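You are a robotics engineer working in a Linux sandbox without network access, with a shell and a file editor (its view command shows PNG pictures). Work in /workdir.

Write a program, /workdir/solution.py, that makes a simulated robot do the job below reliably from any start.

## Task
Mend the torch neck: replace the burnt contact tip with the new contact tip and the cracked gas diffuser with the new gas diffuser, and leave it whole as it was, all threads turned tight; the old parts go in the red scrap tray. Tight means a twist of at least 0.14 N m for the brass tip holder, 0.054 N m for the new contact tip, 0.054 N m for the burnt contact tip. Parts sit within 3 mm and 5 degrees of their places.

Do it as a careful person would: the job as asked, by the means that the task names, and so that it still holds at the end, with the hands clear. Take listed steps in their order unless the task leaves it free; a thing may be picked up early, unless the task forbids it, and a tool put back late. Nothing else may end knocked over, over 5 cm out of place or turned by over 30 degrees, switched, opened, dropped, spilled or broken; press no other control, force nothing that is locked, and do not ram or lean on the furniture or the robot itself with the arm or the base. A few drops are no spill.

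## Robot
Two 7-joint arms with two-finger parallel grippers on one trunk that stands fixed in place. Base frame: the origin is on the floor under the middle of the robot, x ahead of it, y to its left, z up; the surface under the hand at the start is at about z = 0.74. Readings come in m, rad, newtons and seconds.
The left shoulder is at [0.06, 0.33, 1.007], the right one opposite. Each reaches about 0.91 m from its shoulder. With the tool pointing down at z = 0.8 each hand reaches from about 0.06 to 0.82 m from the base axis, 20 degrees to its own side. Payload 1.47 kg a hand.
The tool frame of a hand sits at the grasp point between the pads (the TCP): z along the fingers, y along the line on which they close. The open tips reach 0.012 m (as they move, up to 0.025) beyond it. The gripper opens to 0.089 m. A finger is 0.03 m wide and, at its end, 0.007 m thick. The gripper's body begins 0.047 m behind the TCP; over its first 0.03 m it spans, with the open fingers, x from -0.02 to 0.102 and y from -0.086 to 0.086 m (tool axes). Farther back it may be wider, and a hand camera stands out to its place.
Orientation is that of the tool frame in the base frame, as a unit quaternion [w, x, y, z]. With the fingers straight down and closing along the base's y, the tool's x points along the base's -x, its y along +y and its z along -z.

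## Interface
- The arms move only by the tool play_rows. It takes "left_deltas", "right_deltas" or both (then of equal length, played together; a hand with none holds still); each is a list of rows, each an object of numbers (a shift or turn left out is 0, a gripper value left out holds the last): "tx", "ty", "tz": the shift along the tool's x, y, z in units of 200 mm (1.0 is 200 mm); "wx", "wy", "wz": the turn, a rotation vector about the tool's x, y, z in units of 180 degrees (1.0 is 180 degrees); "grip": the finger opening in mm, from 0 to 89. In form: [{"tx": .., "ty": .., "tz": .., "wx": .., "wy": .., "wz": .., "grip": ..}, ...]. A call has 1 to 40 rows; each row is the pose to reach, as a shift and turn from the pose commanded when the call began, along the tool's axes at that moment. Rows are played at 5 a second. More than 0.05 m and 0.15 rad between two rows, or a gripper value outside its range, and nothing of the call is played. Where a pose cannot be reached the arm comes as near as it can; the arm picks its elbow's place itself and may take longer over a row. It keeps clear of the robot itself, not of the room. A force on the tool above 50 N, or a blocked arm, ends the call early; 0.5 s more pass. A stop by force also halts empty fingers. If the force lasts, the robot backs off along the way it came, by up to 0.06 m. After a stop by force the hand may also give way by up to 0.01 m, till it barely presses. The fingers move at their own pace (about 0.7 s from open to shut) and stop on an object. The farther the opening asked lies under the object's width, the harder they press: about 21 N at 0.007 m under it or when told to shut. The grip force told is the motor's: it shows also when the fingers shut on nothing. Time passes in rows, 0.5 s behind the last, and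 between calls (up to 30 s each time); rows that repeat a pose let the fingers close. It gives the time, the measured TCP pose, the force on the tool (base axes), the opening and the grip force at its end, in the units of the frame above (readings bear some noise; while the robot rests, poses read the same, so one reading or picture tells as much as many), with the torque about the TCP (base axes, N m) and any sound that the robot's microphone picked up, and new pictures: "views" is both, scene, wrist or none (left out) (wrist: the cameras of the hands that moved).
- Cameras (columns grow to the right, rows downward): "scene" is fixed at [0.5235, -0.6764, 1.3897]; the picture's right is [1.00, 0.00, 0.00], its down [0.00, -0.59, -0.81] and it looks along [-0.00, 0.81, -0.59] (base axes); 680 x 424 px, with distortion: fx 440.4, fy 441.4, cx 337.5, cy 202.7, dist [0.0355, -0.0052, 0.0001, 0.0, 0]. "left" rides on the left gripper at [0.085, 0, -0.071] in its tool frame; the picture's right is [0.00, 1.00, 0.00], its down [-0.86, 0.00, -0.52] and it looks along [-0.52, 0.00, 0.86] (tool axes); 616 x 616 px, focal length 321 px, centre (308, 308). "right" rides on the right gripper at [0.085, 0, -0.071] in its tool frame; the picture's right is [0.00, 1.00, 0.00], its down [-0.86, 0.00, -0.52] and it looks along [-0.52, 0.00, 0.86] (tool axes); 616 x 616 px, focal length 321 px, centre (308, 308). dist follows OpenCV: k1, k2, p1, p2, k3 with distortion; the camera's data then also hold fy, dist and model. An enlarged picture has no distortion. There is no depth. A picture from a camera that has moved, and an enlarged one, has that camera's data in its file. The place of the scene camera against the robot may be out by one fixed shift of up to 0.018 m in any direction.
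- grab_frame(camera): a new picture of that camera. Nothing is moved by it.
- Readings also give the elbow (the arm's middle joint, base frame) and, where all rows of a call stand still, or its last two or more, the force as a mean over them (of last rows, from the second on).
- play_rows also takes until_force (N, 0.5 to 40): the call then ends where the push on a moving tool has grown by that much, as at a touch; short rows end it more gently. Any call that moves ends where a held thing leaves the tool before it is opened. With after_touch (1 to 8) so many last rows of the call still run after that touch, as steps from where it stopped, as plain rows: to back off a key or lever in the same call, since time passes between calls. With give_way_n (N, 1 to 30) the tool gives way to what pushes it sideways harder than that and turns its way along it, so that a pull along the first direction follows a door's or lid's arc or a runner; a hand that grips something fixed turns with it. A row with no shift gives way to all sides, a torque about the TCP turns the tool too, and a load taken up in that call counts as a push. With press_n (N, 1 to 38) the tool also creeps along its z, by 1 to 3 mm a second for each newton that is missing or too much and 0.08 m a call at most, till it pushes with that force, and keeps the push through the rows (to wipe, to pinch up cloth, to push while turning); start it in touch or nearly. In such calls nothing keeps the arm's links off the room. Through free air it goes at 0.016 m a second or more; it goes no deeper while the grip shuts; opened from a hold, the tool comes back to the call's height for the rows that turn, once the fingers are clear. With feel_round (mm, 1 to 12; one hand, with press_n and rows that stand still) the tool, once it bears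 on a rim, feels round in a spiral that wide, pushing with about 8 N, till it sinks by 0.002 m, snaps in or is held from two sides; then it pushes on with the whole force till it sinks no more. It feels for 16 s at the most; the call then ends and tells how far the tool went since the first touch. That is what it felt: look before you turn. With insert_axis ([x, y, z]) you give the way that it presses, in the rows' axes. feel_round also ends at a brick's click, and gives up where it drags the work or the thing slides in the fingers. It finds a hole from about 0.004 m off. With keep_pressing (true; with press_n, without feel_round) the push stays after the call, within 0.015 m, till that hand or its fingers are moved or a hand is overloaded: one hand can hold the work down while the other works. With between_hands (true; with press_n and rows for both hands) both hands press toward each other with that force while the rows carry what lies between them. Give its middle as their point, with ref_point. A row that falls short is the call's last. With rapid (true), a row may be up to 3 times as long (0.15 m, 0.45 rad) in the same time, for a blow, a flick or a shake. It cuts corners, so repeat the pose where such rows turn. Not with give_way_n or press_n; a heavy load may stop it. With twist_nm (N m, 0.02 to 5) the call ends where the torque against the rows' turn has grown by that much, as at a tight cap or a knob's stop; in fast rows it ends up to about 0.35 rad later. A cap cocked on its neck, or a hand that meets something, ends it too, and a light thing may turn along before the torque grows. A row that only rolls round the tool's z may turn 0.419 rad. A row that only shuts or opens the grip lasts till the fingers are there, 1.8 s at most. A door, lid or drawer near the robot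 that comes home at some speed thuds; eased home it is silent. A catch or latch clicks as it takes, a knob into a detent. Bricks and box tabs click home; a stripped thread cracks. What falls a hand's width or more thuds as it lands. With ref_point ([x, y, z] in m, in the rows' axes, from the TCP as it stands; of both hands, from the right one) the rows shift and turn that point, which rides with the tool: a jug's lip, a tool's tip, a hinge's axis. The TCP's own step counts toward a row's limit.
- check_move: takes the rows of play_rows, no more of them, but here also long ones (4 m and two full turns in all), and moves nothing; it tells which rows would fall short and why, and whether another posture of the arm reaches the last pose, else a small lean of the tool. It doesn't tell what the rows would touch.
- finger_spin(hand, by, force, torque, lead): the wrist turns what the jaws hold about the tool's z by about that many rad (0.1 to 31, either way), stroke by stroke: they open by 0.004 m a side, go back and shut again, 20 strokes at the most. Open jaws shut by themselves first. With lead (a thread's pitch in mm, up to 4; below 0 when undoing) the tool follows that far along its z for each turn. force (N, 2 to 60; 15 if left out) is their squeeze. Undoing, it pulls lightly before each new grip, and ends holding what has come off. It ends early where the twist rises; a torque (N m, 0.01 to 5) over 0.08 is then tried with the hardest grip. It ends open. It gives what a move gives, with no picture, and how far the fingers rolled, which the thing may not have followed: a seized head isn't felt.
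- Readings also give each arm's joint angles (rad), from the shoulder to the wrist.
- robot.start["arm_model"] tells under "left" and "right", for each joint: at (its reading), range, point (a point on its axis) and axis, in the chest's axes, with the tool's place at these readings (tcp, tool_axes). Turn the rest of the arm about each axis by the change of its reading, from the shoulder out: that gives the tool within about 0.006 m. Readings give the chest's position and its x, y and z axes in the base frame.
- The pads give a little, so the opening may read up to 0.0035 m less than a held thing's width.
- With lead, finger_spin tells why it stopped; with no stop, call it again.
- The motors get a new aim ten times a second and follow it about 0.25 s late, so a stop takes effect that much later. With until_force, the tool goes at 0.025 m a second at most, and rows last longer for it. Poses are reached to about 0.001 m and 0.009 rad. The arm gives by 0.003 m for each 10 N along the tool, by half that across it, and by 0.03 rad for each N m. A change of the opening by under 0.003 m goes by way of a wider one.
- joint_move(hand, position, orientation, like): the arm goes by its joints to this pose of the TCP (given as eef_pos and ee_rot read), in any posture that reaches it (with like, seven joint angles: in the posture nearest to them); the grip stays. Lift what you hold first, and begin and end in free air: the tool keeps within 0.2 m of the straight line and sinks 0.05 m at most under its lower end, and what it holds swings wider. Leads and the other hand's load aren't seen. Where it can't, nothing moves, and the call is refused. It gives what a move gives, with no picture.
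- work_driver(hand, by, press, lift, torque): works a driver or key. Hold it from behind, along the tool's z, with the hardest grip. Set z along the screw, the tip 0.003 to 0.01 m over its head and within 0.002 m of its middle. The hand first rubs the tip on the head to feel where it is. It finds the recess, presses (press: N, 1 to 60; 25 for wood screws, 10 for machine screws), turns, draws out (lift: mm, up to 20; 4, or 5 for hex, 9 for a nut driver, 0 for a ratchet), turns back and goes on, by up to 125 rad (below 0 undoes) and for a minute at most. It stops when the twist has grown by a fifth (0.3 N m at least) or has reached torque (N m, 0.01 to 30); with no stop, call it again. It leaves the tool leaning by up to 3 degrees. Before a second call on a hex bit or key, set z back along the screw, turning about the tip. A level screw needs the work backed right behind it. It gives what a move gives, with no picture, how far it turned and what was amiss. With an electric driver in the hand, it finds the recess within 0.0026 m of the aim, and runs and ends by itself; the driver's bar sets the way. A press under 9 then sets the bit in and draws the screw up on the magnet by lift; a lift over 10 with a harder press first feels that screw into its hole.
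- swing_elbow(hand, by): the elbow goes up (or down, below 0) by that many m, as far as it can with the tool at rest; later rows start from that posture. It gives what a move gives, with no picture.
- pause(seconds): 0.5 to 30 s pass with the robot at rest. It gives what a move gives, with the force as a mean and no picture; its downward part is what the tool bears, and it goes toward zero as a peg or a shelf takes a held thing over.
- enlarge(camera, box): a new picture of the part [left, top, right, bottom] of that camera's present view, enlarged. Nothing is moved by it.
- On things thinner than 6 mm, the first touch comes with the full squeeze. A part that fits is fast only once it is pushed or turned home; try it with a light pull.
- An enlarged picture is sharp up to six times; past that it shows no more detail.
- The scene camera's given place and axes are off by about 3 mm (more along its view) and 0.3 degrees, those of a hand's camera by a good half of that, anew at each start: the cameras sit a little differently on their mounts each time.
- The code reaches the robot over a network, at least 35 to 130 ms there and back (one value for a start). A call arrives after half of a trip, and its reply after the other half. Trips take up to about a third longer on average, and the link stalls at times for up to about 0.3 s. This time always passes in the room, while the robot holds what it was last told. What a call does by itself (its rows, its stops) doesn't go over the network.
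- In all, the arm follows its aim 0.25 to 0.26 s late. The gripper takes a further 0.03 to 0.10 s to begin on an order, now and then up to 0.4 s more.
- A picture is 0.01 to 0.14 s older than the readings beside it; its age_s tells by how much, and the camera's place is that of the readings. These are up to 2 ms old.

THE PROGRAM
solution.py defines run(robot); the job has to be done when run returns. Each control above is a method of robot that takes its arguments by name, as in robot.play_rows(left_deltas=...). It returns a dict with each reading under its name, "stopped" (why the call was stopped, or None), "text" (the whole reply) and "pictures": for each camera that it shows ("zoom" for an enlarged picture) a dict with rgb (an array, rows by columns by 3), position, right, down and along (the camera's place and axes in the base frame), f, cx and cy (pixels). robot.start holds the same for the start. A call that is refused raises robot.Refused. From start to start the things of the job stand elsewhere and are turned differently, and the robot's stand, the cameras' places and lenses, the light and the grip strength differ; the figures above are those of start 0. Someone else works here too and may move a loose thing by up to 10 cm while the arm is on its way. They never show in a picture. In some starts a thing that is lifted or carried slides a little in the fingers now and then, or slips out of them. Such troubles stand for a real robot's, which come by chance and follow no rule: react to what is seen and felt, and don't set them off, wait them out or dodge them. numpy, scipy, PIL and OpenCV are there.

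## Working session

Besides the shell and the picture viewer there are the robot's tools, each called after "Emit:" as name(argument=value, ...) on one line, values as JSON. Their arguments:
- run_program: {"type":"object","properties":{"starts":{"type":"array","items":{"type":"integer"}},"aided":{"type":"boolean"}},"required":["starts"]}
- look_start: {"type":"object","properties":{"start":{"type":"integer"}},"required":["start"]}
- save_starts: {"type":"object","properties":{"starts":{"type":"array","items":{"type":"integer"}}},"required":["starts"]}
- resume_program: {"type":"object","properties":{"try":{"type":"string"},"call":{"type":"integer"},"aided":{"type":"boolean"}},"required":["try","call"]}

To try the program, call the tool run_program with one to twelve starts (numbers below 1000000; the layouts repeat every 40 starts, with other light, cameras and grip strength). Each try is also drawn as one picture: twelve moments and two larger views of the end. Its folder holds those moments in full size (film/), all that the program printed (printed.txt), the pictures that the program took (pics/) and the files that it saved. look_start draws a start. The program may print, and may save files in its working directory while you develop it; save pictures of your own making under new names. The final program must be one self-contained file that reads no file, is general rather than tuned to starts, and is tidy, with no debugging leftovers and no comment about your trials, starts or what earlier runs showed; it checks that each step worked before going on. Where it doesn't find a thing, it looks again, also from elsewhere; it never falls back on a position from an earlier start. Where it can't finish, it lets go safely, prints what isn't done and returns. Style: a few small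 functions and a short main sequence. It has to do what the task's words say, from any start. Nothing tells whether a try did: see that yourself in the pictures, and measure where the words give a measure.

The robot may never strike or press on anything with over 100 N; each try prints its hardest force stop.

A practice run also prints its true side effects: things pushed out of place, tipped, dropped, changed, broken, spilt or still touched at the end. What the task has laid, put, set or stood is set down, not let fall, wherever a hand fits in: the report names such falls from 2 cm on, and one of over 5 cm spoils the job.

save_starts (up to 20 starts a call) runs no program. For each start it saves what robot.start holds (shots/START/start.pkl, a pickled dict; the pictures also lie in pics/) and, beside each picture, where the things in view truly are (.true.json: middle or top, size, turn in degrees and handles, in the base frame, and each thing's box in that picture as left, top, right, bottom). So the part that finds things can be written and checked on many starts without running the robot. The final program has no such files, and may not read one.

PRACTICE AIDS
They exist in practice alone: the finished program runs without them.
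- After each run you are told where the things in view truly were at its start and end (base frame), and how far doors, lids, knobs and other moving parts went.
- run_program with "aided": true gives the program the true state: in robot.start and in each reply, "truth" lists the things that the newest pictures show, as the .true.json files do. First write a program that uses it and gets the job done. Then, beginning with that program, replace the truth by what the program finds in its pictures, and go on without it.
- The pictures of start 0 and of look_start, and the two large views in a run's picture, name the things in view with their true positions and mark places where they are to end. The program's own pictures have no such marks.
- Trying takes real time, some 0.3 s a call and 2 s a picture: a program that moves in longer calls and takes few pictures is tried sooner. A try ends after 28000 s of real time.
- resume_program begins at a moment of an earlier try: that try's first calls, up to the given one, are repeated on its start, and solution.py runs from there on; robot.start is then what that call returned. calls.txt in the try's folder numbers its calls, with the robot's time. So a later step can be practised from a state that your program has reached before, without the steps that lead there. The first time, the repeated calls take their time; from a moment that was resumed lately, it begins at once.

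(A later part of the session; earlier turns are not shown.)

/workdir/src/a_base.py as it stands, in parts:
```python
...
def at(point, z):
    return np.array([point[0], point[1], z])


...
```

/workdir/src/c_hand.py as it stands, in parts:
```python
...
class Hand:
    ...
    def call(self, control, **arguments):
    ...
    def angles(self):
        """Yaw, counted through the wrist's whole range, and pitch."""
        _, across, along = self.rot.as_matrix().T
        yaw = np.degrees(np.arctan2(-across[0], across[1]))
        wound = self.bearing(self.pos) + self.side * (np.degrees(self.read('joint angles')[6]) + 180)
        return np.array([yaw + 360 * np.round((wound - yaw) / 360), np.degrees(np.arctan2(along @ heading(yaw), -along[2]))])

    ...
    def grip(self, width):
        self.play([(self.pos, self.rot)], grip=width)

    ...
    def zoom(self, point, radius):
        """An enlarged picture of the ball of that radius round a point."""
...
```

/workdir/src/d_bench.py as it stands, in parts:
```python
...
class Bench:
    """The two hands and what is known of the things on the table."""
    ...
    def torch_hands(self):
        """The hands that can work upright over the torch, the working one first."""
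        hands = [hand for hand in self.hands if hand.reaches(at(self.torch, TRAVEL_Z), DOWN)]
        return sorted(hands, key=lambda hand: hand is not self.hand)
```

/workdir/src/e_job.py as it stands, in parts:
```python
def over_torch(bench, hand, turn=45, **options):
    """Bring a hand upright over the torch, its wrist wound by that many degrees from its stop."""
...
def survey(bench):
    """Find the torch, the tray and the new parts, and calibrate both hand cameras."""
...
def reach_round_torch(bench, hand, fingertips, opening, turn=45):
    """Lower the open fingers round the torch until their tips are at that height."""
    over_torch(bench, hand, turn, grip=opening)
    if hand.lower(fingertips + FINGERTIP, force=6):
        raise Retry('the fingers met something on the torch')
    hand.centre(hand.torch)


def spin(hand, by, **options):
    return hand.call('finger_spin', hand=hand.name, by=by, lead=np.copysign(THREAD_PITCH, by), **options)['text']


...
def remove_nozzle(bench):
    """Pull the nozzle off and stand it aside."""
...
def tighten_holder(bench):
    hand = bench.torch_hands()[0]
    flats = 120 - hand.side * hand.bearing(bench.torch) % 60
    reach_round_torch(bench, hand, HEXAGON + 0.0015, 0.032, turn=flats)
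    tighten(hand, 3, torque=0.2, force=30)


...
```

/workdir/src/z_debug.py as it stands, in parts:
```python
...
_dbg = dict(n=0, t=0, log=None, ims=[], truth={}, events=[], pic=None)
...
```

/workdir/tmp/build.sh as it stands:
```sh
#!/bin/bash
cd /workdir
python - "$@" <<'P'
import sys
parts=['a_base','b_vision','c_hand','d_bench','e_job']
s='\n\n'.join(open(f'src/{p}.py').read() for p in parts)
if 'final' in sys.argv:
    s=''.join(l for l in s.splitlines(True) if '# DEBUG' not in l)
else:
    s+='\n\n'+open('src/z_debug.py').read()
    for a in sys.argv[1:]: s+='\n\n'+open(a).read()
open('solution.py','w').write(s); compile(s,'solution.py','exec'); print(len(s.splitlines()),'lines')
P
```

Emit:
run_program(starts=[2,3,4,5,6,7,8,9,10,11,12,17], aided=true)

```text
start 2: the program ran to its end; ended at 538 s after 239 calls; force stops 0; side effects: none; picture: runs/018_start2/film.png
truly, at the start (base frame, m): new gas diffuser middle [0.587, 0.014, 0.749], turned 79.0 degrees; new contact tip middle [0.554, -0.024, 0.756], turned -84.0 degrees; copper nozzle middle [0.545, -0.1, 0.879], turned -90.0 degrees; burnt contact tip middle [0.545, -0.1, 0.904], turned -90.0 degrees; neck scrap tray top [0.511, -0.304, 0.744], turned -55.0 degrees
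truly, at the end (base frame, m): new gas diffuser middle [0.545, -0.1, 0.883], turned 150.0 degrees; new contact tip middle [0.545, -0.1, 0.904], turned -5.0 degrees; copper nozzle middle [0.545, -0.1, 0.879], turned -97.0 degrees; burnt contact tip middle [0.496, -0.283, 0.76], turned -124.0 degrees; cracked gas diffuser middle [0.523, -0.32, 0.753], turned -129.0 degrees; neck scrap tray top [0.511, -0.304, 0.744], turned -55.0 degrees; red scrap tray middle [0.511, -0.304, 0.752], turned -55.0 degrees
t 538.2 calls 239

start 3: the program ran to its end; ended at 574 s after 259 calls; force stops 0; side effects: none; picture: runs/018_start3/film.png
truly, at the start (base frame, m): new gas diffuser middle [0.426, 0.224, 0.749], turned -69.0 degrees; new contact tip middle [0.471, -0.247, 0.756], turned 130.0 degrees; copper nozzle middle [0.545, -0.05, 0.879], turned -90.0 degrees; burnt contact tip middle [0.545, -0.05, 0.904], turned -90.0 degrees; neck scrap tray top [0.551, -0.256, 0.744], turned -86.0 degrees; red scrap tray middle [0.551, -0.256, 0.752], turned -86.0 degrees
truly, at the end (base frame, m): new gas diffuser middle [0.545, -0.05, 0.883], turned -122.0 degrees; new contact tip middle [0.545, -0.05, 0.904], turned 134.0 degrees; copper nozzle middle [0.545, -0.049, 0.879], turned -97.0 degrees; burnt contact tip middle [0.548, -0.231, 0.76], turned -153.0 degrees; cracked gas diffuser middle [0.555, -0.279, 0.753], turned -164.0 degrees; neck scrap tray top [0.551, -0.256, 0.744], turned -86.0 degrees; red scrap tray middle [0.551, -0.256, 0.752], turned -86.0 degrees
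t 574.0 calls 259

start 4: the program ran to its end; ended at 533 s after 224 calls; force stops 0; side effects: none; picture: runs/018_start4/film.png
truly, at the start (base frame, m): new gas diffuser middle [0.496, 0.042, 0.749], turned 128.0 degrees; new contact tip middle [0.512, -0.158, 0.756], turned 90.0 degrees; copper nozzle middle [0.595, -0.1, 0.879], turned -90.0 degrees; burnt contact tip middle [0.595, -0.1, 0.904], turned -90.0 degrees; neck scrap tray top [0.595, -0.306, 0.744], turned -88.0 degrees
truly, at the end (base frame, m): new gas diffuser middle [0.595, -0.1, 0.883], turned 135.0 degrees; new contact tip middle [0.595, -0.1, 0.904], turned 84.0 degrees; copper nozzle middle [0.595, -0.1, 0.879], turned -90.0 degrees; burnt contact tip middle [0.594, -0.283, 0.76], turned -155.0 degrees; cracked gas diffuser middle [0.595, -0.328, 0.753], turned -157.0 degrees; neck scrap tray top [0.595, -0.306, 0.744], turned -88.0 degrees; red scrap tray middle [0.595, -0.306, 0.752], turned -88.0 degrees
t 532.5 calls 224

start 5: the program ran to its end; ended at 595 s after 288 calls; force stops 0; side effects: neck nozzle is still touched; picture: runs/018_start5/film.png
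truly, at the start (base frame, m): new gas diffuser middle [0.454, -0.087, 0.749], turned 94.0 degrees; new contact tip middle [0.603, 0.241, 0.756], turned 54.0 degrees; copper nozzle middle [0.595, 0.0, 0.879], turned -90.0 degrees; burnt contact tip middle [0.595, 0.0, 0.904], turned -90.0 degrees; neck scrap tray top [0.617, -0.186, 0.744], turned -95.0 degrees
truly, at the end (base frame, m): brown insulator middle [0.595, 0.0, 0.86], turned -90.0 degrees; new gas diffuser middle [0.595, 0.0, 0.883], turned 140.0 degrees; brass tip holder middle [0.595, 0.0, 0.879], turned -104.0 degrees; new contact tip middle [0.595, 0.0, 0.904], turned 5.0 degrees; copper nozzle middle [0.451, 0.003, 0.974], turned -60.0 degrees; burnt contact tip middle [0.619, -0.163, 0.76], turned -157.0 degrees; cracked gas diffuser middle [0.615, -0.208, 0.753], turned -166.0 degrees; neck scrap tray top [0.617, -0.185, 0.744], turned -95.0 degrees; red scrap tray middle [0.617, -0.185, 0.752], turned -95.0 degrees
Stopped, as the left hand did not get where it was sent. Not done: putting the nozzle back.
The hands are not clear, as the left hand did not get where it was sent.
t 595.0 calls 288
519 RETRY fit_nozzle: the nozzle slipped out of the fingers
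576 RETRY fit_nozzle: the left hand did not get where it was sent
579 RETRY fit_nozzle: the left hand did not get where it was sent
581 RETRY fit_nozzle: the left hand did not get where it was sent
583 RETRY fit_nozzle: the left hand did not get where it was sent
583 STUCK the left hand did not get where it was sent
586 RETRY withdraw: the left hand did not get where it was sent
588 RETRY withdraw: the left hand did not get where it was sent
590 RETRY withdraw: the left hand did not get where it was sent
593 RETRY withdraw: the left hand did not get where it was sent
595 RETRY withdraw: the left hand did not get where it was sent

start 6: the program ran to its end; ended at 562 s after 247 calls; force stops 0; side effects: none; picture: runs/018_start6/film.png
truly, at the start (base frame, m): new gas diffuser middle [0.63, 0.051, 0.749], turned 58.0 degrees; new contact tip middle [0.637, -0.161, 0.756], turned -51.0 degrees; copper nozzle middle [0.545, -0.05, 0.879], turned -90.0 degrees; burnt contact tip middle [0.545, -0.05, 0.904], turned -90.0 degrees; neck scrap tray top [0.449, -0.23, 0.744], turned -125.0 degrees; red scrap tray middle [0.449, -0.23, 0.752], turned -125.0 degrees
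truly, at the end (base frame, m): brown insulator middle [0.545, -0.05, 0.86], turned -90.0 degrees; new gas diffuser middle [0.545, -0.05, 0.883], turned 49.0 degrees; brass tip holder middle [0.545, -0.05, 0.879], turned -103.0 degrees; new contact tip middle [0.545, -0.05, 0.904], turned -20.0 degrees; copper nozzle middle [0.545, -0.05, 0.879], turned -97.0 degrees; burnt contact tip middle [0.461, -0.211, 0.76], turned 177.0 degrees; cracked gas diffuser middle [0.439, -0.249, 0.753], turned 166.0 degrees; neck scrap tray top [0.45, -0.23, 0.744], turned -125.0 degrees; red scrap tray middle [0.45, -0.23, 0.752], turned -125.0 degrees
t 562.0 calls 247
69 SLID nozzle by [-4.4 -0.8  3.4] -4.0 deg

start 7: the program ran to its end; ended at 421 s after 136 calls; force stops 0; side effects: none; picture: runs/018_start7/film.png
truly, at the start (base frame, m): new gas diffuser middle [0.61, 0.248, 0.749], turned -107.0 degrees; new contact tip middle [0.68, 0.284, 0.756], turned -168.0 degrees; copper nozzle middle [0.595, 0.1, 0.879], turned -90.0 degrees; burnt contact tip middle [0.595, 0.1, 0.904], turned -90.0 degrees; neck scrap tray top [0.516, -0.032, 0.744], turned -88.0 degrees
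truly, at the end (base frame, m): brown insulator middle [0.595, 0.1, 0.86], turned -90.0 degrees; new gas diffuser middle [0.595, 0.102, 0.873], turned 95.0 degrees; brass tip holder middle [0.516, -0.009, 0.759], turned -65.0 degrees; new contact tip middle [0.68, 0.284, 0.756], turned -168.0 degrees; burnt contact tip middle [0.516, -0.009, 0.784], turned -65.0 degrees; cracked gas diffuser middle [0.515, -0.009, 0.763], turned -66.0 degrees; neck scrap tray top [0.516, -0.032, 0.744], turned -88.0 degrees
Stopped, as the new gas diffuser cannot be grasped where it is. Not done: fitting the new diffuser, fitting the new tip, putting the nozzle back.
t 421.0 calls 136
211 SLID burnt contact tip by [1.8 0.8 0.9] -3.0 deg
414 RETRY fit_diffuser: the new gas diffuser is not home
414 STUCK the new gas diffuser cannot be grasped where it is

start 8: the program ran to its end; ended at 622 s after 291 calls; force stops 0; side effects: none; picture: runs/018_start8/film.png
truly, at the start (base frame, m): new gas diffuser middle [0.43, 0.038, 0.749], turned -28.0 degrees; new contact tip middle [0.417, -0.137, 0.756], turned 21.0 degrees; copper nozzle middle [0.545, -0.05, 0.879], turned -90.0 degrees; burnt contact tip middle [0.545, -0.05, 0.904], turned -90.0 degrees; neck scrap tray top [0.53, -0.25, 0.744], turned -85.0 degrees
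truly, at the end (base frame, m): new contact tip middle [0.545, -0.05, 0.904], turned 24.0 degrees; copper nozzle middle [0.545, -0.05, 0.879], turned -168.0 degrees; burnt contact tip middle [0.529, -0.23, 0.76], turned -139.0 degrees; cracked gas diffuser middle [0.531, -0.272, 0.753], turned -165.0 degrees; neck scrap tray top [0.53, -0.25, 0.744], turned -85.0 degrees; red scrap tray middle [0.53, -0.25, 0.752], turned -85.0 degrees
t 621.6 calls 291
223 SLID burnt contact tip by [2.2 0.  3.4] 2.7 deg
516 RETRY fit_nozzle: the nozzle slipped out of the fingers
543 SLID nozzle by [-2.   0.6  1.3] -1.8 deg

start 9: the program ran to its end; ended at 662 s after 341 calls; force stops 0; side effects: none; picture: runs/018_start9/film.png
truly, at the start (base frame, m): new gas diffuser middle [0.552, 0.084, 0.749], turned -128.0 degrees; new contact tip middle [0.649, -0.074, 0.756], turned -47.0 degrees; copper nozzle middle [0.645, 0.05, 0.879], turned -90.0 degrees; burnt contact tip middle [0.645, 0.05, 0.904], turned -90.0 degrees; neck scrap tray top [0.551, -0.094, 0.744], turned -19.0 degrees
truly, at the end (base frame, m): brown insulator middle [0.645, 0.05, 0.86], turned -90.0 degrees; new gas diffuser middle [0.645, 0.05, 0.883], turned -159.0 degrees; brass tip holder middle [0.645, 0.05, 0.879], turned -105.0 degrees; new contact tip middle [0.645, 0.05, 0.904], turned -83.0 degrees; copper nozzle middle [0.646, 0.05, 0.879], turned -93.0 degrees; burnt contact tip middle [0.53, -0.087, 0.76], turned -105.0 degrees; cracked gas diffuser middle [0.573, -0.102, 0.753], turned -125.0 degrees; neck scrap tray top [0.551, -0.094, 0.744], turned -19.0 degrees
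t 661.8 calls 341
80 SLID nozzle by [-3. -1.  2.] -1.7 deg
439 SLID new contact tip by [-2.5 -0.7 11.3] 0.4 deg

start 10: the program ran to its end; ended at 643 s after 338 calls; force stops 0; side effects: none; picture: runs/018_start10/film.png
truly, at the start (base frame, m): new gas diffuser middle [0.421, 0.26, 0.749], turned -25.0 degrees; new contact tip middle [0.531, -0.088, 0.756], turned 178.0 degrees; copper nozzle middle [0.545, 0.05, 0.879], turned -90.0 degrees; burnt contact tip middle [0.545, 0.05, 0.904], turned -90.0 degrees; neck scrap tray top [0.444, -0.081, 0.744], turned -90.0 degrees; red scrap tray middle [0.444, -0.081, 0.752], turned -90.0 degrees
truly, at the end (base frame, m): new contact tip middle [0.545, 0.05, 0.904], turned 178.0 degrees; copper nozzle middle [0.546, 0.05, 0.879], turned -96.0 degrees; burnt contact tip middle [0.442, -0.057, 0.76], turned -158.0 degrees; cracked gas diffuser middle [0.445, -0.102, 0.753], turned -179.0 degrees; neck scrap tray top [0.444, -0.081, 0.744], turned -90.0 degrees
t 642.9 calls 338
58 SLID nozzle by [-4.6 -0.8  3.8] -4.1 deg
63 SLID nozzle by [ 3.9 -0.6 -3.4] 4.4 deg
266 SLID cracked gas diffuser by [0.2 0.1 1.6] 0.3 deg

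start 11: the program ran to its end; ended at 593 s after 268 calls; force stops 0; side effects: none; picture: runs/018_start11/film.png
truly, at the start (base frame, m): new gas diffuser middle [0.56, 0.143, 0.749], turned -101.0 degrees; new contact tip middle [0.461, -0.121, 0.756], turned -143.0 degrees; copper nozzle middle [0.545, -0.1, 0.879], turned -90.0 degrees; burnt contact tip middle [0.545, -0.1, 0.904], turned -90.0 degrees; neck scrap tray top [0.486, -0.286, 0.744], turned -125.0 degrees; red scrap tray middle [0.486, -0.286, 0.752], turned -125.0 degrees
truly, at the end (base frame, m): new contact tip middle [0.545, -0.1, 0.904], turned -154.0 degrees; copper nozzle middle [0.545, -0.1, 0.879], turned -89.0 degrees; burnt contact tip middle [0.5, -0.266, 0.76], turned 174.0 degrees; cracked gas diffuser middle [0.475, -0.303, 0.753], turned 170.0 degrees; neck scrap tray top [0.486, -0.285, 0.744], turned -125.0 degrees; red scrap tray middle [0.486, -0.285, 0.752], turned -125.0 degrees
t 592.7 calls 268

start 12: the program ran to its end; ended at 352 s after 164 calls; force stops 0; side effects: none; picture: runs/018_start12/film.png
truly, at the start (base frame, m): new gas diffuser middle [0.377, 0.105, 0.749], turned 59.0 degrees; new contact tip middle [0.461, -0.098, 0.756], turned -145.0 degrees; copper nozzle middle [0.545, -0.1, 0.879], turned -90.0 degrees; burnt contact tip middle [0.545, -0.1, 0.904], turned -90.0 degrees; neck scrap tray top [0.465, -0.217, 0.744], turned -58.0 degrees; red scrap tray middle [0.465, -0.217, 0.752], turned -58.0 degrees
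truly, at the end (base frame, m): brown insulator middle [0.545, -0.1, 0.86], turned -90.0 degrees; new gas diffuser middle [0.547, -0.1, 0.873], turned 100.0 degrees; brass tip holder middle [0.454, -0.198, 0.759], turned 48.0 degrees; new contact tip middle [0.461, -0.098, 0.756], turned -145.0 degrees; copper nozzle middle [0.365, -0.019, 0.78], turned -91.0 degrees; burnt contact tip middle [0.454, -0.198, 0.784], turned 57.0 degrees; cracked gas diffuser middle [0.454, -0.198, 0.763], turned 47.0 degrees; neck scrap tray top [0.465, -0.217, 0.744], turned -58.0 degrees; red scrap tray middle [0.465, -0.217, 0.752], turned -58.0 degrees
Stopped, as the new gas diffuser cannot be grasped where it is. Not done: fitting the new diffuser, fitting the new tip, putting the nozzle back.
t 351.6 calls 164
71 SLID nozzle by [ 0.5 -0.4  0.5] 1.7 deg
77 SLID nozzle by [-0.1 -0.1  3.7] 1.5 deg
343 RETRY fit_diffuser: the new gas diffuser is not home
343 STUCK the new gas diffuser cannot be grasped where it is

start 17: the program ran to its end; ended at 673 s after 319 calls; force stops 0; side effects: none; picture: runs/018_start17/film.png
truly, at the start (base frame, m): new gas diffuser middle [0.61, 0.112, 0.749], turned -110.0 degrees; new contact tip middle [0.593, -0.119, 0.746], turned 1.0 degrees; copper nozzle middle [0.545, -0.05, 0.879], turned -90.0 degrees; burnt contact tip middle [0.545, -0.05, 0.904], turned -90.0 degrees; neck scrap tray top [0.551, -0.246, 0.744], turned -106.0 degrees; red scrap tray middle [0.551, -0.246, 0.752], turned -106.0 degrees
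truly, at the end (base frame, m): brown insulator middle [0.545, -0.05, 0.86], turned -90.0 degrees; new gas diffuser middle [0.545, -0.05, 0.883], turned -117.0 degrees; brass tip holder middle [0.545, -0.05, 0.879], turned -104.0 degrees; new contact tip middle [0.545, -0.05, 0.904], turned 153.0 degrees; copper nozzle middle [0.545, -0.049, 0.879], turned -91.0 degrees; burnt contact tip middle [0.557, -0.225, 0.76], turned -170.0 degrees; cracked gas diffuser middle [0.547, -0.268, 0.753], turned -178.0 degrees; neck scrap tray top [0.551, -0.246, 0.744], turned -106.0 degrees; red scrap tray middle [0.551, -0.246, 0.752], turned -106.0 degrees
t 673.0 calls 319
66 SLID nozzle by [-0.1 -0.7 -0.1] -1.2 deg
398 SLID new contact tip by [-2.   0.2  4.4] 0.0 deg
```

```bash
cd /workdir; for s in 7 12 2 3 4 6; do echo "--- $s"; grep -E "finger|height|heard" runs/018_start$s/log.txt | sed 's/ j\[[^]]*\]//; s/np.float64//g' | cut -c1-290; done
```

```text
--- 7
[  44.7]    height nozzle -0.5 True
[  60.6]       .40 l play_r 8  p[0.5941 0.1018 0.91  ] a[21.9 -0.1] w26.3/22.7 F[ 0.2  0.8 -1. ] Tz-0.01 !! ['heard: pop']
[  87.5]    height burnt contact tip 0.3 True
[ 160.8]       .69 l finger 0 {'by': -31, 'lead': (-1.25), 'force': 20} p[0.5953 0.1    0.9271] a[331.5   0.4] w18.4/0.0 F[0.3 0.  0.4] Tz-0.01 !! ['fingers rolled: -17.977', 'strokes: 6']
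[ 206.7]       .70 l finger 0 {'by': -31, 'lead': (-1.25), 'force': 60} p[0.5946 0.0996 0.9335] a[321.1   0. ] w12.0/23.1 F[ 0.9 -0.1 -0.5] Tz-0.01 !! ['fingers rolled: -9.25', 'strokes: 4', 'stopped: it has come off its thread and is still held']
[ 237.9]    height cracked gas diffuser -1.9 False
[ 258.2]       .100 l finger 0 {'by': 3, 'lead': (1.25), 'torque': 0.2, 'force': 30} p[0.5954 0.1008 0.8908] a[39.9  0.2] w17.4/0.1 F[-0.2 -0.3 -0.1] Tz-0.01 !! ['fingers rolled: 0.297', 'strokes: 2', 'stopped: the twist at the wrist rose to the torque asked for']
[ 282.8]       .101 l finger 0 {'by': 3, 'lead': (1.25), 'torque': 0.2, 'force': 30} p[0.5947 0.1004 0.8906] a[48.4  0.5] w16.3/0.0 F[ 0.6 -0.5  0.2] Tz0.0 !! ['fingers rolled: 3.002', 'strokes: 3']
[ 316.7]       .102 l finger 0 {'by': 3, 'lead': (1.25), 'torque': 0.2, 'force': 30} p[0.5944 0.1001 0.8909] a[50.4  0.5] w16.3/0.0 F[-0.2 -0.6  0. ] Tz0.04 !! ['fingers rolled: 3.002', 'strokes: 4']
[ 341.2]       .103 l finger 0 {'by': 3, 'lead': (1.25), 'torque': 0.2, 'force': 30} p[0.5962 0.0999 0.8914] a[-0.9  0.6] w16.3/0.1 F[ 0.3 -0.1  0. ] Tz0.0 !! ['fingers rolled: 3.002', 'strokes: 3']
[ 377.1]       .104 l finger 0 {'by': 3, 'lead': (1.25), 'torque': 0.2, 'force': 30} p[0.5947 0.1002 0.8911] a[71.4  0.4] w17.3/0.0 F[ 0.7  0.9 -0.3] Tz-0.01 !! ['fingers rolled: 1.745', 'strokes: 4', 'stopped: the twist at the wrist rose to the torque asked for']
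[ 413.6]    height new gas diffuser 12.6 False
--- 12
[  50.2]    height nozzle -0.2 True
[  70.2]       .51 l play_r 8  p[ 0.5437 -0.1012  0.9107] a[ 3.3 -0.2] w26.9/27.9 F[ 0.  -0.3 -2. ] Tz0.01 !! ['heard: pop']
[  99.7]    height burnt contact tip 0.2 True
[ 185.8]       .90 r finger 0 {'by': -31, 'lead': (-1.25), 'force': 20} p[ 0.5452 -0.1001  0.926 ] a[-10.2  -0.3] w18.8/0.0 F[-0.7  0.   0.5] Tz-0.01 !! ['fingers rolled: -15.882', 'strokes: 6']
[ 246.7]       .91 r finger 0 {'by': -31, 'lead': (-1.25), 'force': 60} p[ 0.5448 -0.1     0.9333] a[-0.1 -0.3] w11.9/28.0 F[ 0.6 -0.4 -0.4] Tz0.02 !! ['fingers rolled: -12.741', 'strokes: 5', 'stopped: it has come off its thread and is still held']
[ 270.7]    height cracked gas diffuser 0.5 False
[ 293.2]       .124 r finger 0 {'by': 3, 'lead': (1.25), 'torque': 0.2, 'force': 30} p[ 0.5454 -0.1002  0.8907] a[-61.5  -0.1] w17.0/0.1 F[-0.1  0.2  0.5] Tz0.0 !! ['fingers rolled: 0.0', 'strokes: 2', 'stopped: the twist at the wrist rose to the torque asked for']
[ 304.1]       .125 r finger 0 {'by': 3, 'lead': (1.25), 'torque': 0.2, 'force': 30} p[ 0.5455 -0.1004  0.8906] a[-62.9  -0.1] w17.0/0.0 F[ 0.5  0.3 -0.4] Tz0.03 !! ['fingers rolled: 0.0', 'strokes: 2', 'stopped: the twist at the wrist rose to the torque asked for']
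[ 343.4]    height new gas diffuser 9.2 False
--- 2
[  43.9]    height nozzle -0.2 True
[  55.8]       .38 l play_r 8  p[ 0.5459 -0.0991  0.9104] a[3.2 0.1] w27.0/28.0 F[-0.6  0.2 -0.6] Tz0.01 !! ['heard: pop']
[  85.2]    height burnt contact tip 0.8 True
[ 169.7]       .75 r finger 0 {'by': -31, 'lead': (-1.25), 'force': 20} p[ 0.5451 -0.0998  0.9267] a[-9.8 -0.3] w18.9/0.0 F[-1.  -0.4 -0.5] Tz-0.01 !! ['fingers rolled: -15.882', 'strokes: 6']
[ 215.4]       .76 r finger 0 {'by': -31, 'lead': (-1.25), 'force': 60} p[ 0.5449 -0.0998  0.9336] a[-0.  -0.5] w11.8/28.2 F[ 0.1 -0.5 -0.8] Tz0.0 !! ['fingers rolled: -9.599', 'strokes: 4', 'stopped: it has come off its thread and is still held']
[ 243.1]    height cracked gas diffuser -0.4 True
[ 306.8]       .146 r finger 0 {'by': 3, 'lead': (1.25), 'torque': 0.2, 'force': 30} p[ 0.5447 -0.0993  0.8892] a[-69.4  -0.1] w26.5/0.0 F[-0.2  0.2  0.8] Tz-0.01 !! ['fingers rolled: 0.035', 'strokes: 2', 'stopped: the twist at the wrist rose to the torque asked for']
[ 318.4]       .147 r finger 0 {'by': 3, 'lead': (1.25), 'torque': 0.2, 'force': 30} p[ 0.5447 -0.0991  0.8892] a[-72.8  -0.1] w26.7/0.1 F[-0.5  0.1 -0.5] Tz0.0 !! ['fingers rolled: 0.017', 'strokes: 2', 'stopped: the twist at the wrist rose to the torque asked for']
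[ 348.8]    height new gas diffuser -0.3 True
[ 435.0]       .195 r finger 0 {'by': 31, 'lead': (1.25), 'torque': 0.078, 'force': 20} p[ 0.5449 -0.0997  0.9249] a[-309.8    0.3] w18.8/0.1 F[0.6 0.3 0.6] Tz0.0 !! ['fingers rolled: 20.769', 'strokes: 7']
[ 466.6]       .196 r finger 0 {'by': 31, 'lead': (1.25), 'torque': 0.078, 'force': 20} p[ 0.5449 -0.1     0.9244] a[-143.7   -0.4] w18.8/0.0 F[-0.4  0.2  0. ] Tz0.0 !! ['fingers rolled: 4.084', 'strokes: 4', 'stopped: the twist at the wrist rose to the torque asked for']
[ 478.0]       .197 r finger 0 {'by': 31, 'lead': (1.25), 'torque': 0.078, 'force': 20} p[ 0.5449 -0.0998  0.9244] a[-149.7   -0.5] w18.8/0.1 F[-0.3 -0.4  0.2] Tz0.0 !! ['fingers rolled: 0.017', 'strokes: 2', 'stopped: the twist at the wrist rose to the torque asked for']
[ 484.5]    height new contact tip 0.9 True
[ 531.6]       .233 r play_r 17 {'until_force': 25} p[ 0.5461 -0.0997  0.9441] a[-19.3   1.3] w12.7/1.8 F[-4.  -3.9 18.7] Tz0.0 !! ['heard: snap']
[ 534.5]    height nozzle -0.5 True
--- 3
[  46.5]    height nozzle -0.2 True
[  56.7]       .37 l play_r 8  p[ 0.5446 -0.0509  0.9111] a[ 6.9 -0.3] w26.6/28.1 F[-0.6  0.  -1.1] Tz0.02 !! ['heard: pop']
[  84.2]    height burnt contact tip 0.9 True
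[ 163.5]       .67 r finger 0 {'by': -31, 'lead': (-1.25), 'force': 20} p[ 0.5452 -0.0497  0.9276] a[-4.5 -0.2] w18.8/0.1 F[0.6 0.2 0.3] Tz0.0 !! ['fingers rolled: -15.882', 'strokes: 6']
[ 209.7]       .68 r finger 0 {'by': -31, 'lead': (-1.25), 'force': 60} p[ 0.5452 -0.0498  0.9337] a[ 5.5 -0. ] w11.6/27.1 F[-0.3  0.3  0.2] Tz0.01 !! ['fingers rolled: -9.599', 'strokes: 4', 'stopped: it has come off its thread and is still held']
[ 238.2]    height cracked gas diffuser -0.3 True
[ 300.2]       .134 r finger 0 {'by': 3, 'lead': (1.25), 'torque': 0.2, 'force': 30} p[ 0.5451 -0.0495  0.8895] a[-71.4  -0.4] w27.6/0.0 F[ 0.7 -0.5 -0.4] Tz0.0 !! ['fingers rolled: 0.035', 'strokes: 2', 'stopped: the twist at the wrist rose to the torque asked for']
[ 311.4]       .135 r finger 0 {'by': 3, 'lead': (1.25), 'torque': 0.2, 'force': 30} p[ 0.545  -0.0496  0.8895] a[-73.6  -0.3] w26.4/0.1 F[-0.6 -0.2  0.2] Tz-0.01 !! ['fingers rolled: 0.017', 'strokes: 2', 'stopped: the twist at the wrist rose to the torque asked for']
[ 356.0]    height new gas diffuser 0.2 True
[ 459.7]       .205 r finger 0 {'by': 31, 'lead': (1.25), 'torque': 0.078, 'force': 20} p[ 0.5455 -0.0494  0.9238] a[-316.     0.7] w18.5/0.2 F[-0.1 -1.2  0.3] Tz0.01 !! ['fingers rolled: 20.944', 'strokes: 7']
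[ 490.3]       .206 r finger 0 {'by': 31, 'lead': (1.25), 'torque': 0.078, 'force': 20} p[ 0.5449 -0.05    0.923 ] a[-133.8   -0.7] w18.5/0.1 F[-0.4 -1.4  0.4] Tz0.02 !! ['fingers rolled: 3.927', 'strokes: 4', 'stopped: the twist at the wrist rose to the torque asked for']
[ 500.8]       .207 r finger 0 {'by': 31, 'lead': (1.25), 'torque': 0.078, 'force': 20} p[ 0.5449 -0.0499  0.923 ] a[-135.6   -0.7] w18.5/0.2 F[-0.8  0.5 -0.2] Tz0.01 !! ['fingers rolled: 0.035', 'strokes: 2', 'stopped: the twist at the wrist rose to the torque asked for']
[ 507.8]    height new contact tip 0.9 True
[ 565.7]       .253 r play_r 17 {'until_force': 25} p[ 0.5467 -0.0504  0.9445] a[-15.3   0.4] w12.9/1.2 F[-3.2 -3.  15.9] Tz-0.01 !! ['heard: snap']
[ 569.2]    height nozzle -0.3 True
--- 4
[  43.8]    height nozzle 0.1 True
[  53.4]       .33 r play_r 8  p[ 0.5959 -0.1002  0.9117] a[-21.6  -0. ] w26.2/28.3 F[ 0.2  0.8 -0.6] Tz0.02 !! ['heard: pop']
[  77.2]    height burnt contact tip 0.9 True
[ 156.6]       .60 r finger 0 {'by': -31, 'lead': (-1.25), 'force': 20} p[ 0.5955 -0.0999  0.9273] a[-11.9  -0.1] w18.6/0.0 F[-0.6  0.   0.6] Tz-0.01 !! ['fingers rolled: -15.882', 'strokes: 6']
[ 202.7]       .61 r finger 0 {'by': -31, 'lead': (-1.25), 'force': 60} p[ 0.595  -0.0999  0.9331] a[7.8 0.3] w11.7/28.2 F[-0.2  0.1 -0.6] Tz-0.03 !! ['fingers rolled: -9.774', 'strokes: 4', 'stopped: it has come off its thread and is still held']
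[ 230.5]    height cracked gas diffuser -0.3 True
[ 293.4]       .125 r finger 0 {'by': 3, 'lead': (1.25), 'torque': 0.2, 'force': 30} p[ 0.5949 -0.099   0.8912] a[-70.3   0.2] w27.3/0.1 F[-0.4  0.   0.1] Tz0.0 !! ['fingers rolled: 0.035', 'strokes: 2', 'stopped: the twist at the wrist rose to the torque asked for']
[ 304.9]       .126 r finger 0 {'by': 3, 'lead': (1.25), 'torque': 0.2, 'force': 30} p[ 0.595  -0.0991  0.8913] a[-74.2   0.2] w27.3/0.0 F[0.3 0.3 0.8] Tz0.02 !! ['fingers rolled: 0.035', 'strokes: 2', 'stopped: the twist at the wrist rose to the torque asked for']
[ 342.0]    height new gas diffuser 0.0 True
[ 427.9]       .181 r finger 0 {'by': 31, 'lead': (1.25), 'torque': 0.078, 'force': 20} p[ 0.5952 -0.0999  0.9245] a[-321.6    0.5] w19.2/0.1 F[0.7 0.1 0.5] Tz-0.05 !! ['fingers rolled: 20.944', 'strokes: 7']
[ 458.9]       .182 r finger 0 {'by': 31, 'lead': (1.25), 'torque': 0.078, 'force': 20} p[ 0.5947 -0.1003  0.9242] a[-140.1   -0.2] w19.2/0.1 F[-0.9  0.   0. ] Tz0.03 !! ['fingers rolled: 4.102', 'strokes: 4', 'stopped: the twist at the wrist rose to the torque asked for']
[ 469.9]       .183 r finger 0 {'by': 31, 'lead': (1.25), 'torque': 0.078, 'force': 20} p[ 0.5947 -0.1003  0.924 ] a[-152.5   -0.1] w19.2/0.0 F[-0.3 -0.1  0.7] Tz-0.02 !! ['fingers rolled: 0.035', 'strokes: 2', 'stopped: the twist at the wrist rose to the torque asked for']
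[ 476.5]    height new contact tip 0.7 True
[ 522.9]       .217 r play_r 17 {'until_force': 25} p[ 0.5955 -0.0999  0.9443] a[-21.8   0.5] w12.4/1.6 F[-2.8 -2.2 18.2] Tz0.0 !! ['heard: snap']
[ 526.4]    height nozzle -0.1 True
--- 6
[  43.3]    height nozzle 0.1 True
[  63.4]       .48 l play_r 8  p[ 0.5452 -0.0511  0.9111] a[6.8 0.1] w26.9/28.2 F[ 0.7  0.3 -0.7] Tz0.04 !! ['heard: pop']
[  93.7]    height burnt contact tip 1.1 True
[ 176.4]       .84 r finger 0 {'by': -31, 'lead': (-1.25), 'force': 20} p[ 0.5451 -0.0498  0.9263] a[-5.   0.5] w18.8/0.0 F[-0.7  0.3 -0.4] Tz0.01 !! ['fingers rolled: -15.882', 'strokes: 6']
[ 223.3]       .85 r finger 0 {'by': -31, 'lead': (-1.25), 'force': 60} p[ 0.5442 -0.0504  0.9323] a[14.8  0.5] w11.6/27.7 F[-0.7  0.3 -1. ] Tz-0.03 !! ['fingers rolled: -9.774', 'strokes: 4', 'stopped: it has come off its thread and is still held']
[ 252.6]    height cracked gas diffuser -0.1 True
[ 305.4]       .139 r finger 0 {'by': 3, 'lead': (1.25), 'torque': 0.2, 'force': 30} p[ 0.5451 -0.0497  0.8902] a[-70.3   0.2] w27.5/0.2 F[-0.3  0.  -0.1] Tz-0.01 !! ['fingers rolled: 0.035', 'strokes: 2', 'stopped: the twist at the wrist rose to the torque asked for']
[ 316.9]       .140 r finger 0 {'by': 3, 'lead': (1.25), 'torque': 0.2, 'force': 30} p[ 0.5451 -0.0498  0.8902] a[-72.6   0.2] w27.5/0.1 F[-0.1  0.   0.8] Tz-0.01 !! ['fingers rolled: 0.035', 'strokes: 2', 'stopped: the twist at the wrist rose to the torque asked for']
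[ 360.0]    height new gas diffuser -0.2 True
[ 459.8]       .207 r finger 0 {'by': 31, 'lead': (1.25), 'torque': 0.078, 'force': 20} p[ 0.5449 -0.05    0.9239] a[-315.6    0.4] w18.9/0.1 F[-0.2  0.  -0.3] Tz-0.02 !! ['fingers rolled: 20.944', 'strokes: 7']
[ 492.7]       .208 r finger 0 {'by': 31, 'lead': (1.25), 'torque': 0.078, 'force': 20} p[ 0.5451 -0.0498  0.9234] a[-137.5   -0.1] w18.9/0.1 F[ 0.2  0.9 -0.2] Tz-0.01 !! ['fingers rolled: 3.91', 'strokes: 4', 'stopped: the twist at the wrist rose to the torque asked for']
[ 504.2]       .209 r finger 0 {'by': 31, 'lead': (1.25), 'torque': 0.078, 'force': 20} p[ 0.5452 -0.0497  0.9234] a[-146.4   -0.1] w18.9/0.0 F[ 1.   0.2 -0.4] Tz0.02 !! ['fingers rolled: 0.035', 'strokes: 2', 'stopped: the twist at the wrist rose to the torque asked for']
[ 510.6]    height new contact tip 1.0 True
[ 554.5]       .241 r play_r 17 {'until_force': 25} p[ 0.5462 -0.0491  0.9444] a[-15.2   0.2] w12.3/0.6 F[-4.4 -1.3 17.3] Tz-0.03 !! ['heard: snap']
[ 557.9]    height nozzle 1.1 True
```

View /workdir/runs/018_start12/fits.jpg

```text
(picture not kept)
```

```bash
cd /workdir && cat > tmp/x2.py <<'E'
def truth_line(hand, bench):
    hand.zoom(at(bench.torch, 0.88), 0.05)
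    return ' '.join(f"{n[:12]}:{t['yaw']:.0f}/{t['centre'][2]}" for n, t in _dbg['truth'].items() if n in ('brass tip holder', 'burnt contact tip', 'cracked gas diffuser'))

def ramp(hand, bench, degs):
    z0 = hand.call('pause', seconds=2)[hand.name + '_torque'][2]
    out = []
    for d in degs:
        hand.call('play_rows', **{hand.name + '_deltas': [dict(wz=d / 180)]})
        tz = np.mean([hand.call('pause', seconds=0.5)[hand.name + '_torque'][2] for _ in range(4)])
        out.append(f'{hand.angles[0]:.0f}:{tz:.2f}')
    print(' '.join(out))
    print(truth_line(hand, bench))

def run(robot):
    bench = Bench(robot)
    survey(bench); remove_nozzle(bench)
    hand = bench.torch_hands()[0]
    over_torch(bench, hand)
    print('before', truth_line(hand, bench))
    tighten_holder(bench)
    over_torch(bench, hand)
    print('tightened', truth_line(hand, bench))
    part = bench.old_tip
    reach_round_torch(bench, hand, part.seat + part.hold, part.width + 0.014, turn=150)
    hand.grip(0)
    ramp(hand, bench, [-2] * 10 + [-5] * 4)
    hand.grip(0.026)
    print(spin(hand, -3, force=60).split('\n')[-2:])
    over_torch(bench, hand)
    print('after', truth_line(hand, bench))
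E
tmp/build.sh tmp/x2.py; for s in 7 12; do grep -E "finger|holder" runs/018_start$s/log.txt | head -3 | cut -c1-100; done; python - <<'P'
import pickle,cv2,numpy as np,glob
im=cv2.imread('/workdir/runs/018_start12/film/05_' + [f for f in sorted(glob.glob('/workdir/runs/018_start12/film/05_*'))][0].split('05_')[1])
print(im.shape)
P
```

```text
1151 lines
[ 160.8]       .69 l finger 0 {'by': -31, 'lead': np.float64(-1.25), 'force': 20} p[0.5953 0.1    0.
[ 206.7]       .70 l finger 0 {'by': -31, 'lead': np.float64(-1.25), 'force': 60} p[0.5946 0.0996 0.
[ 237.9] == tightening the holder
[ 185.8]       .90 r finger 0 {'by': -31, 'lead': np.float64(-1.25), 'force': 20} p[ 0.5452 -0.1001 
[ 246.7]       .91 r finger 0 {'by': -31, 'lead': np.float64(-1.25), 'force': 60} p[ 0.5448 -0.1    
[ 270.7] == tightening the holder
(400, 640, 3)
```

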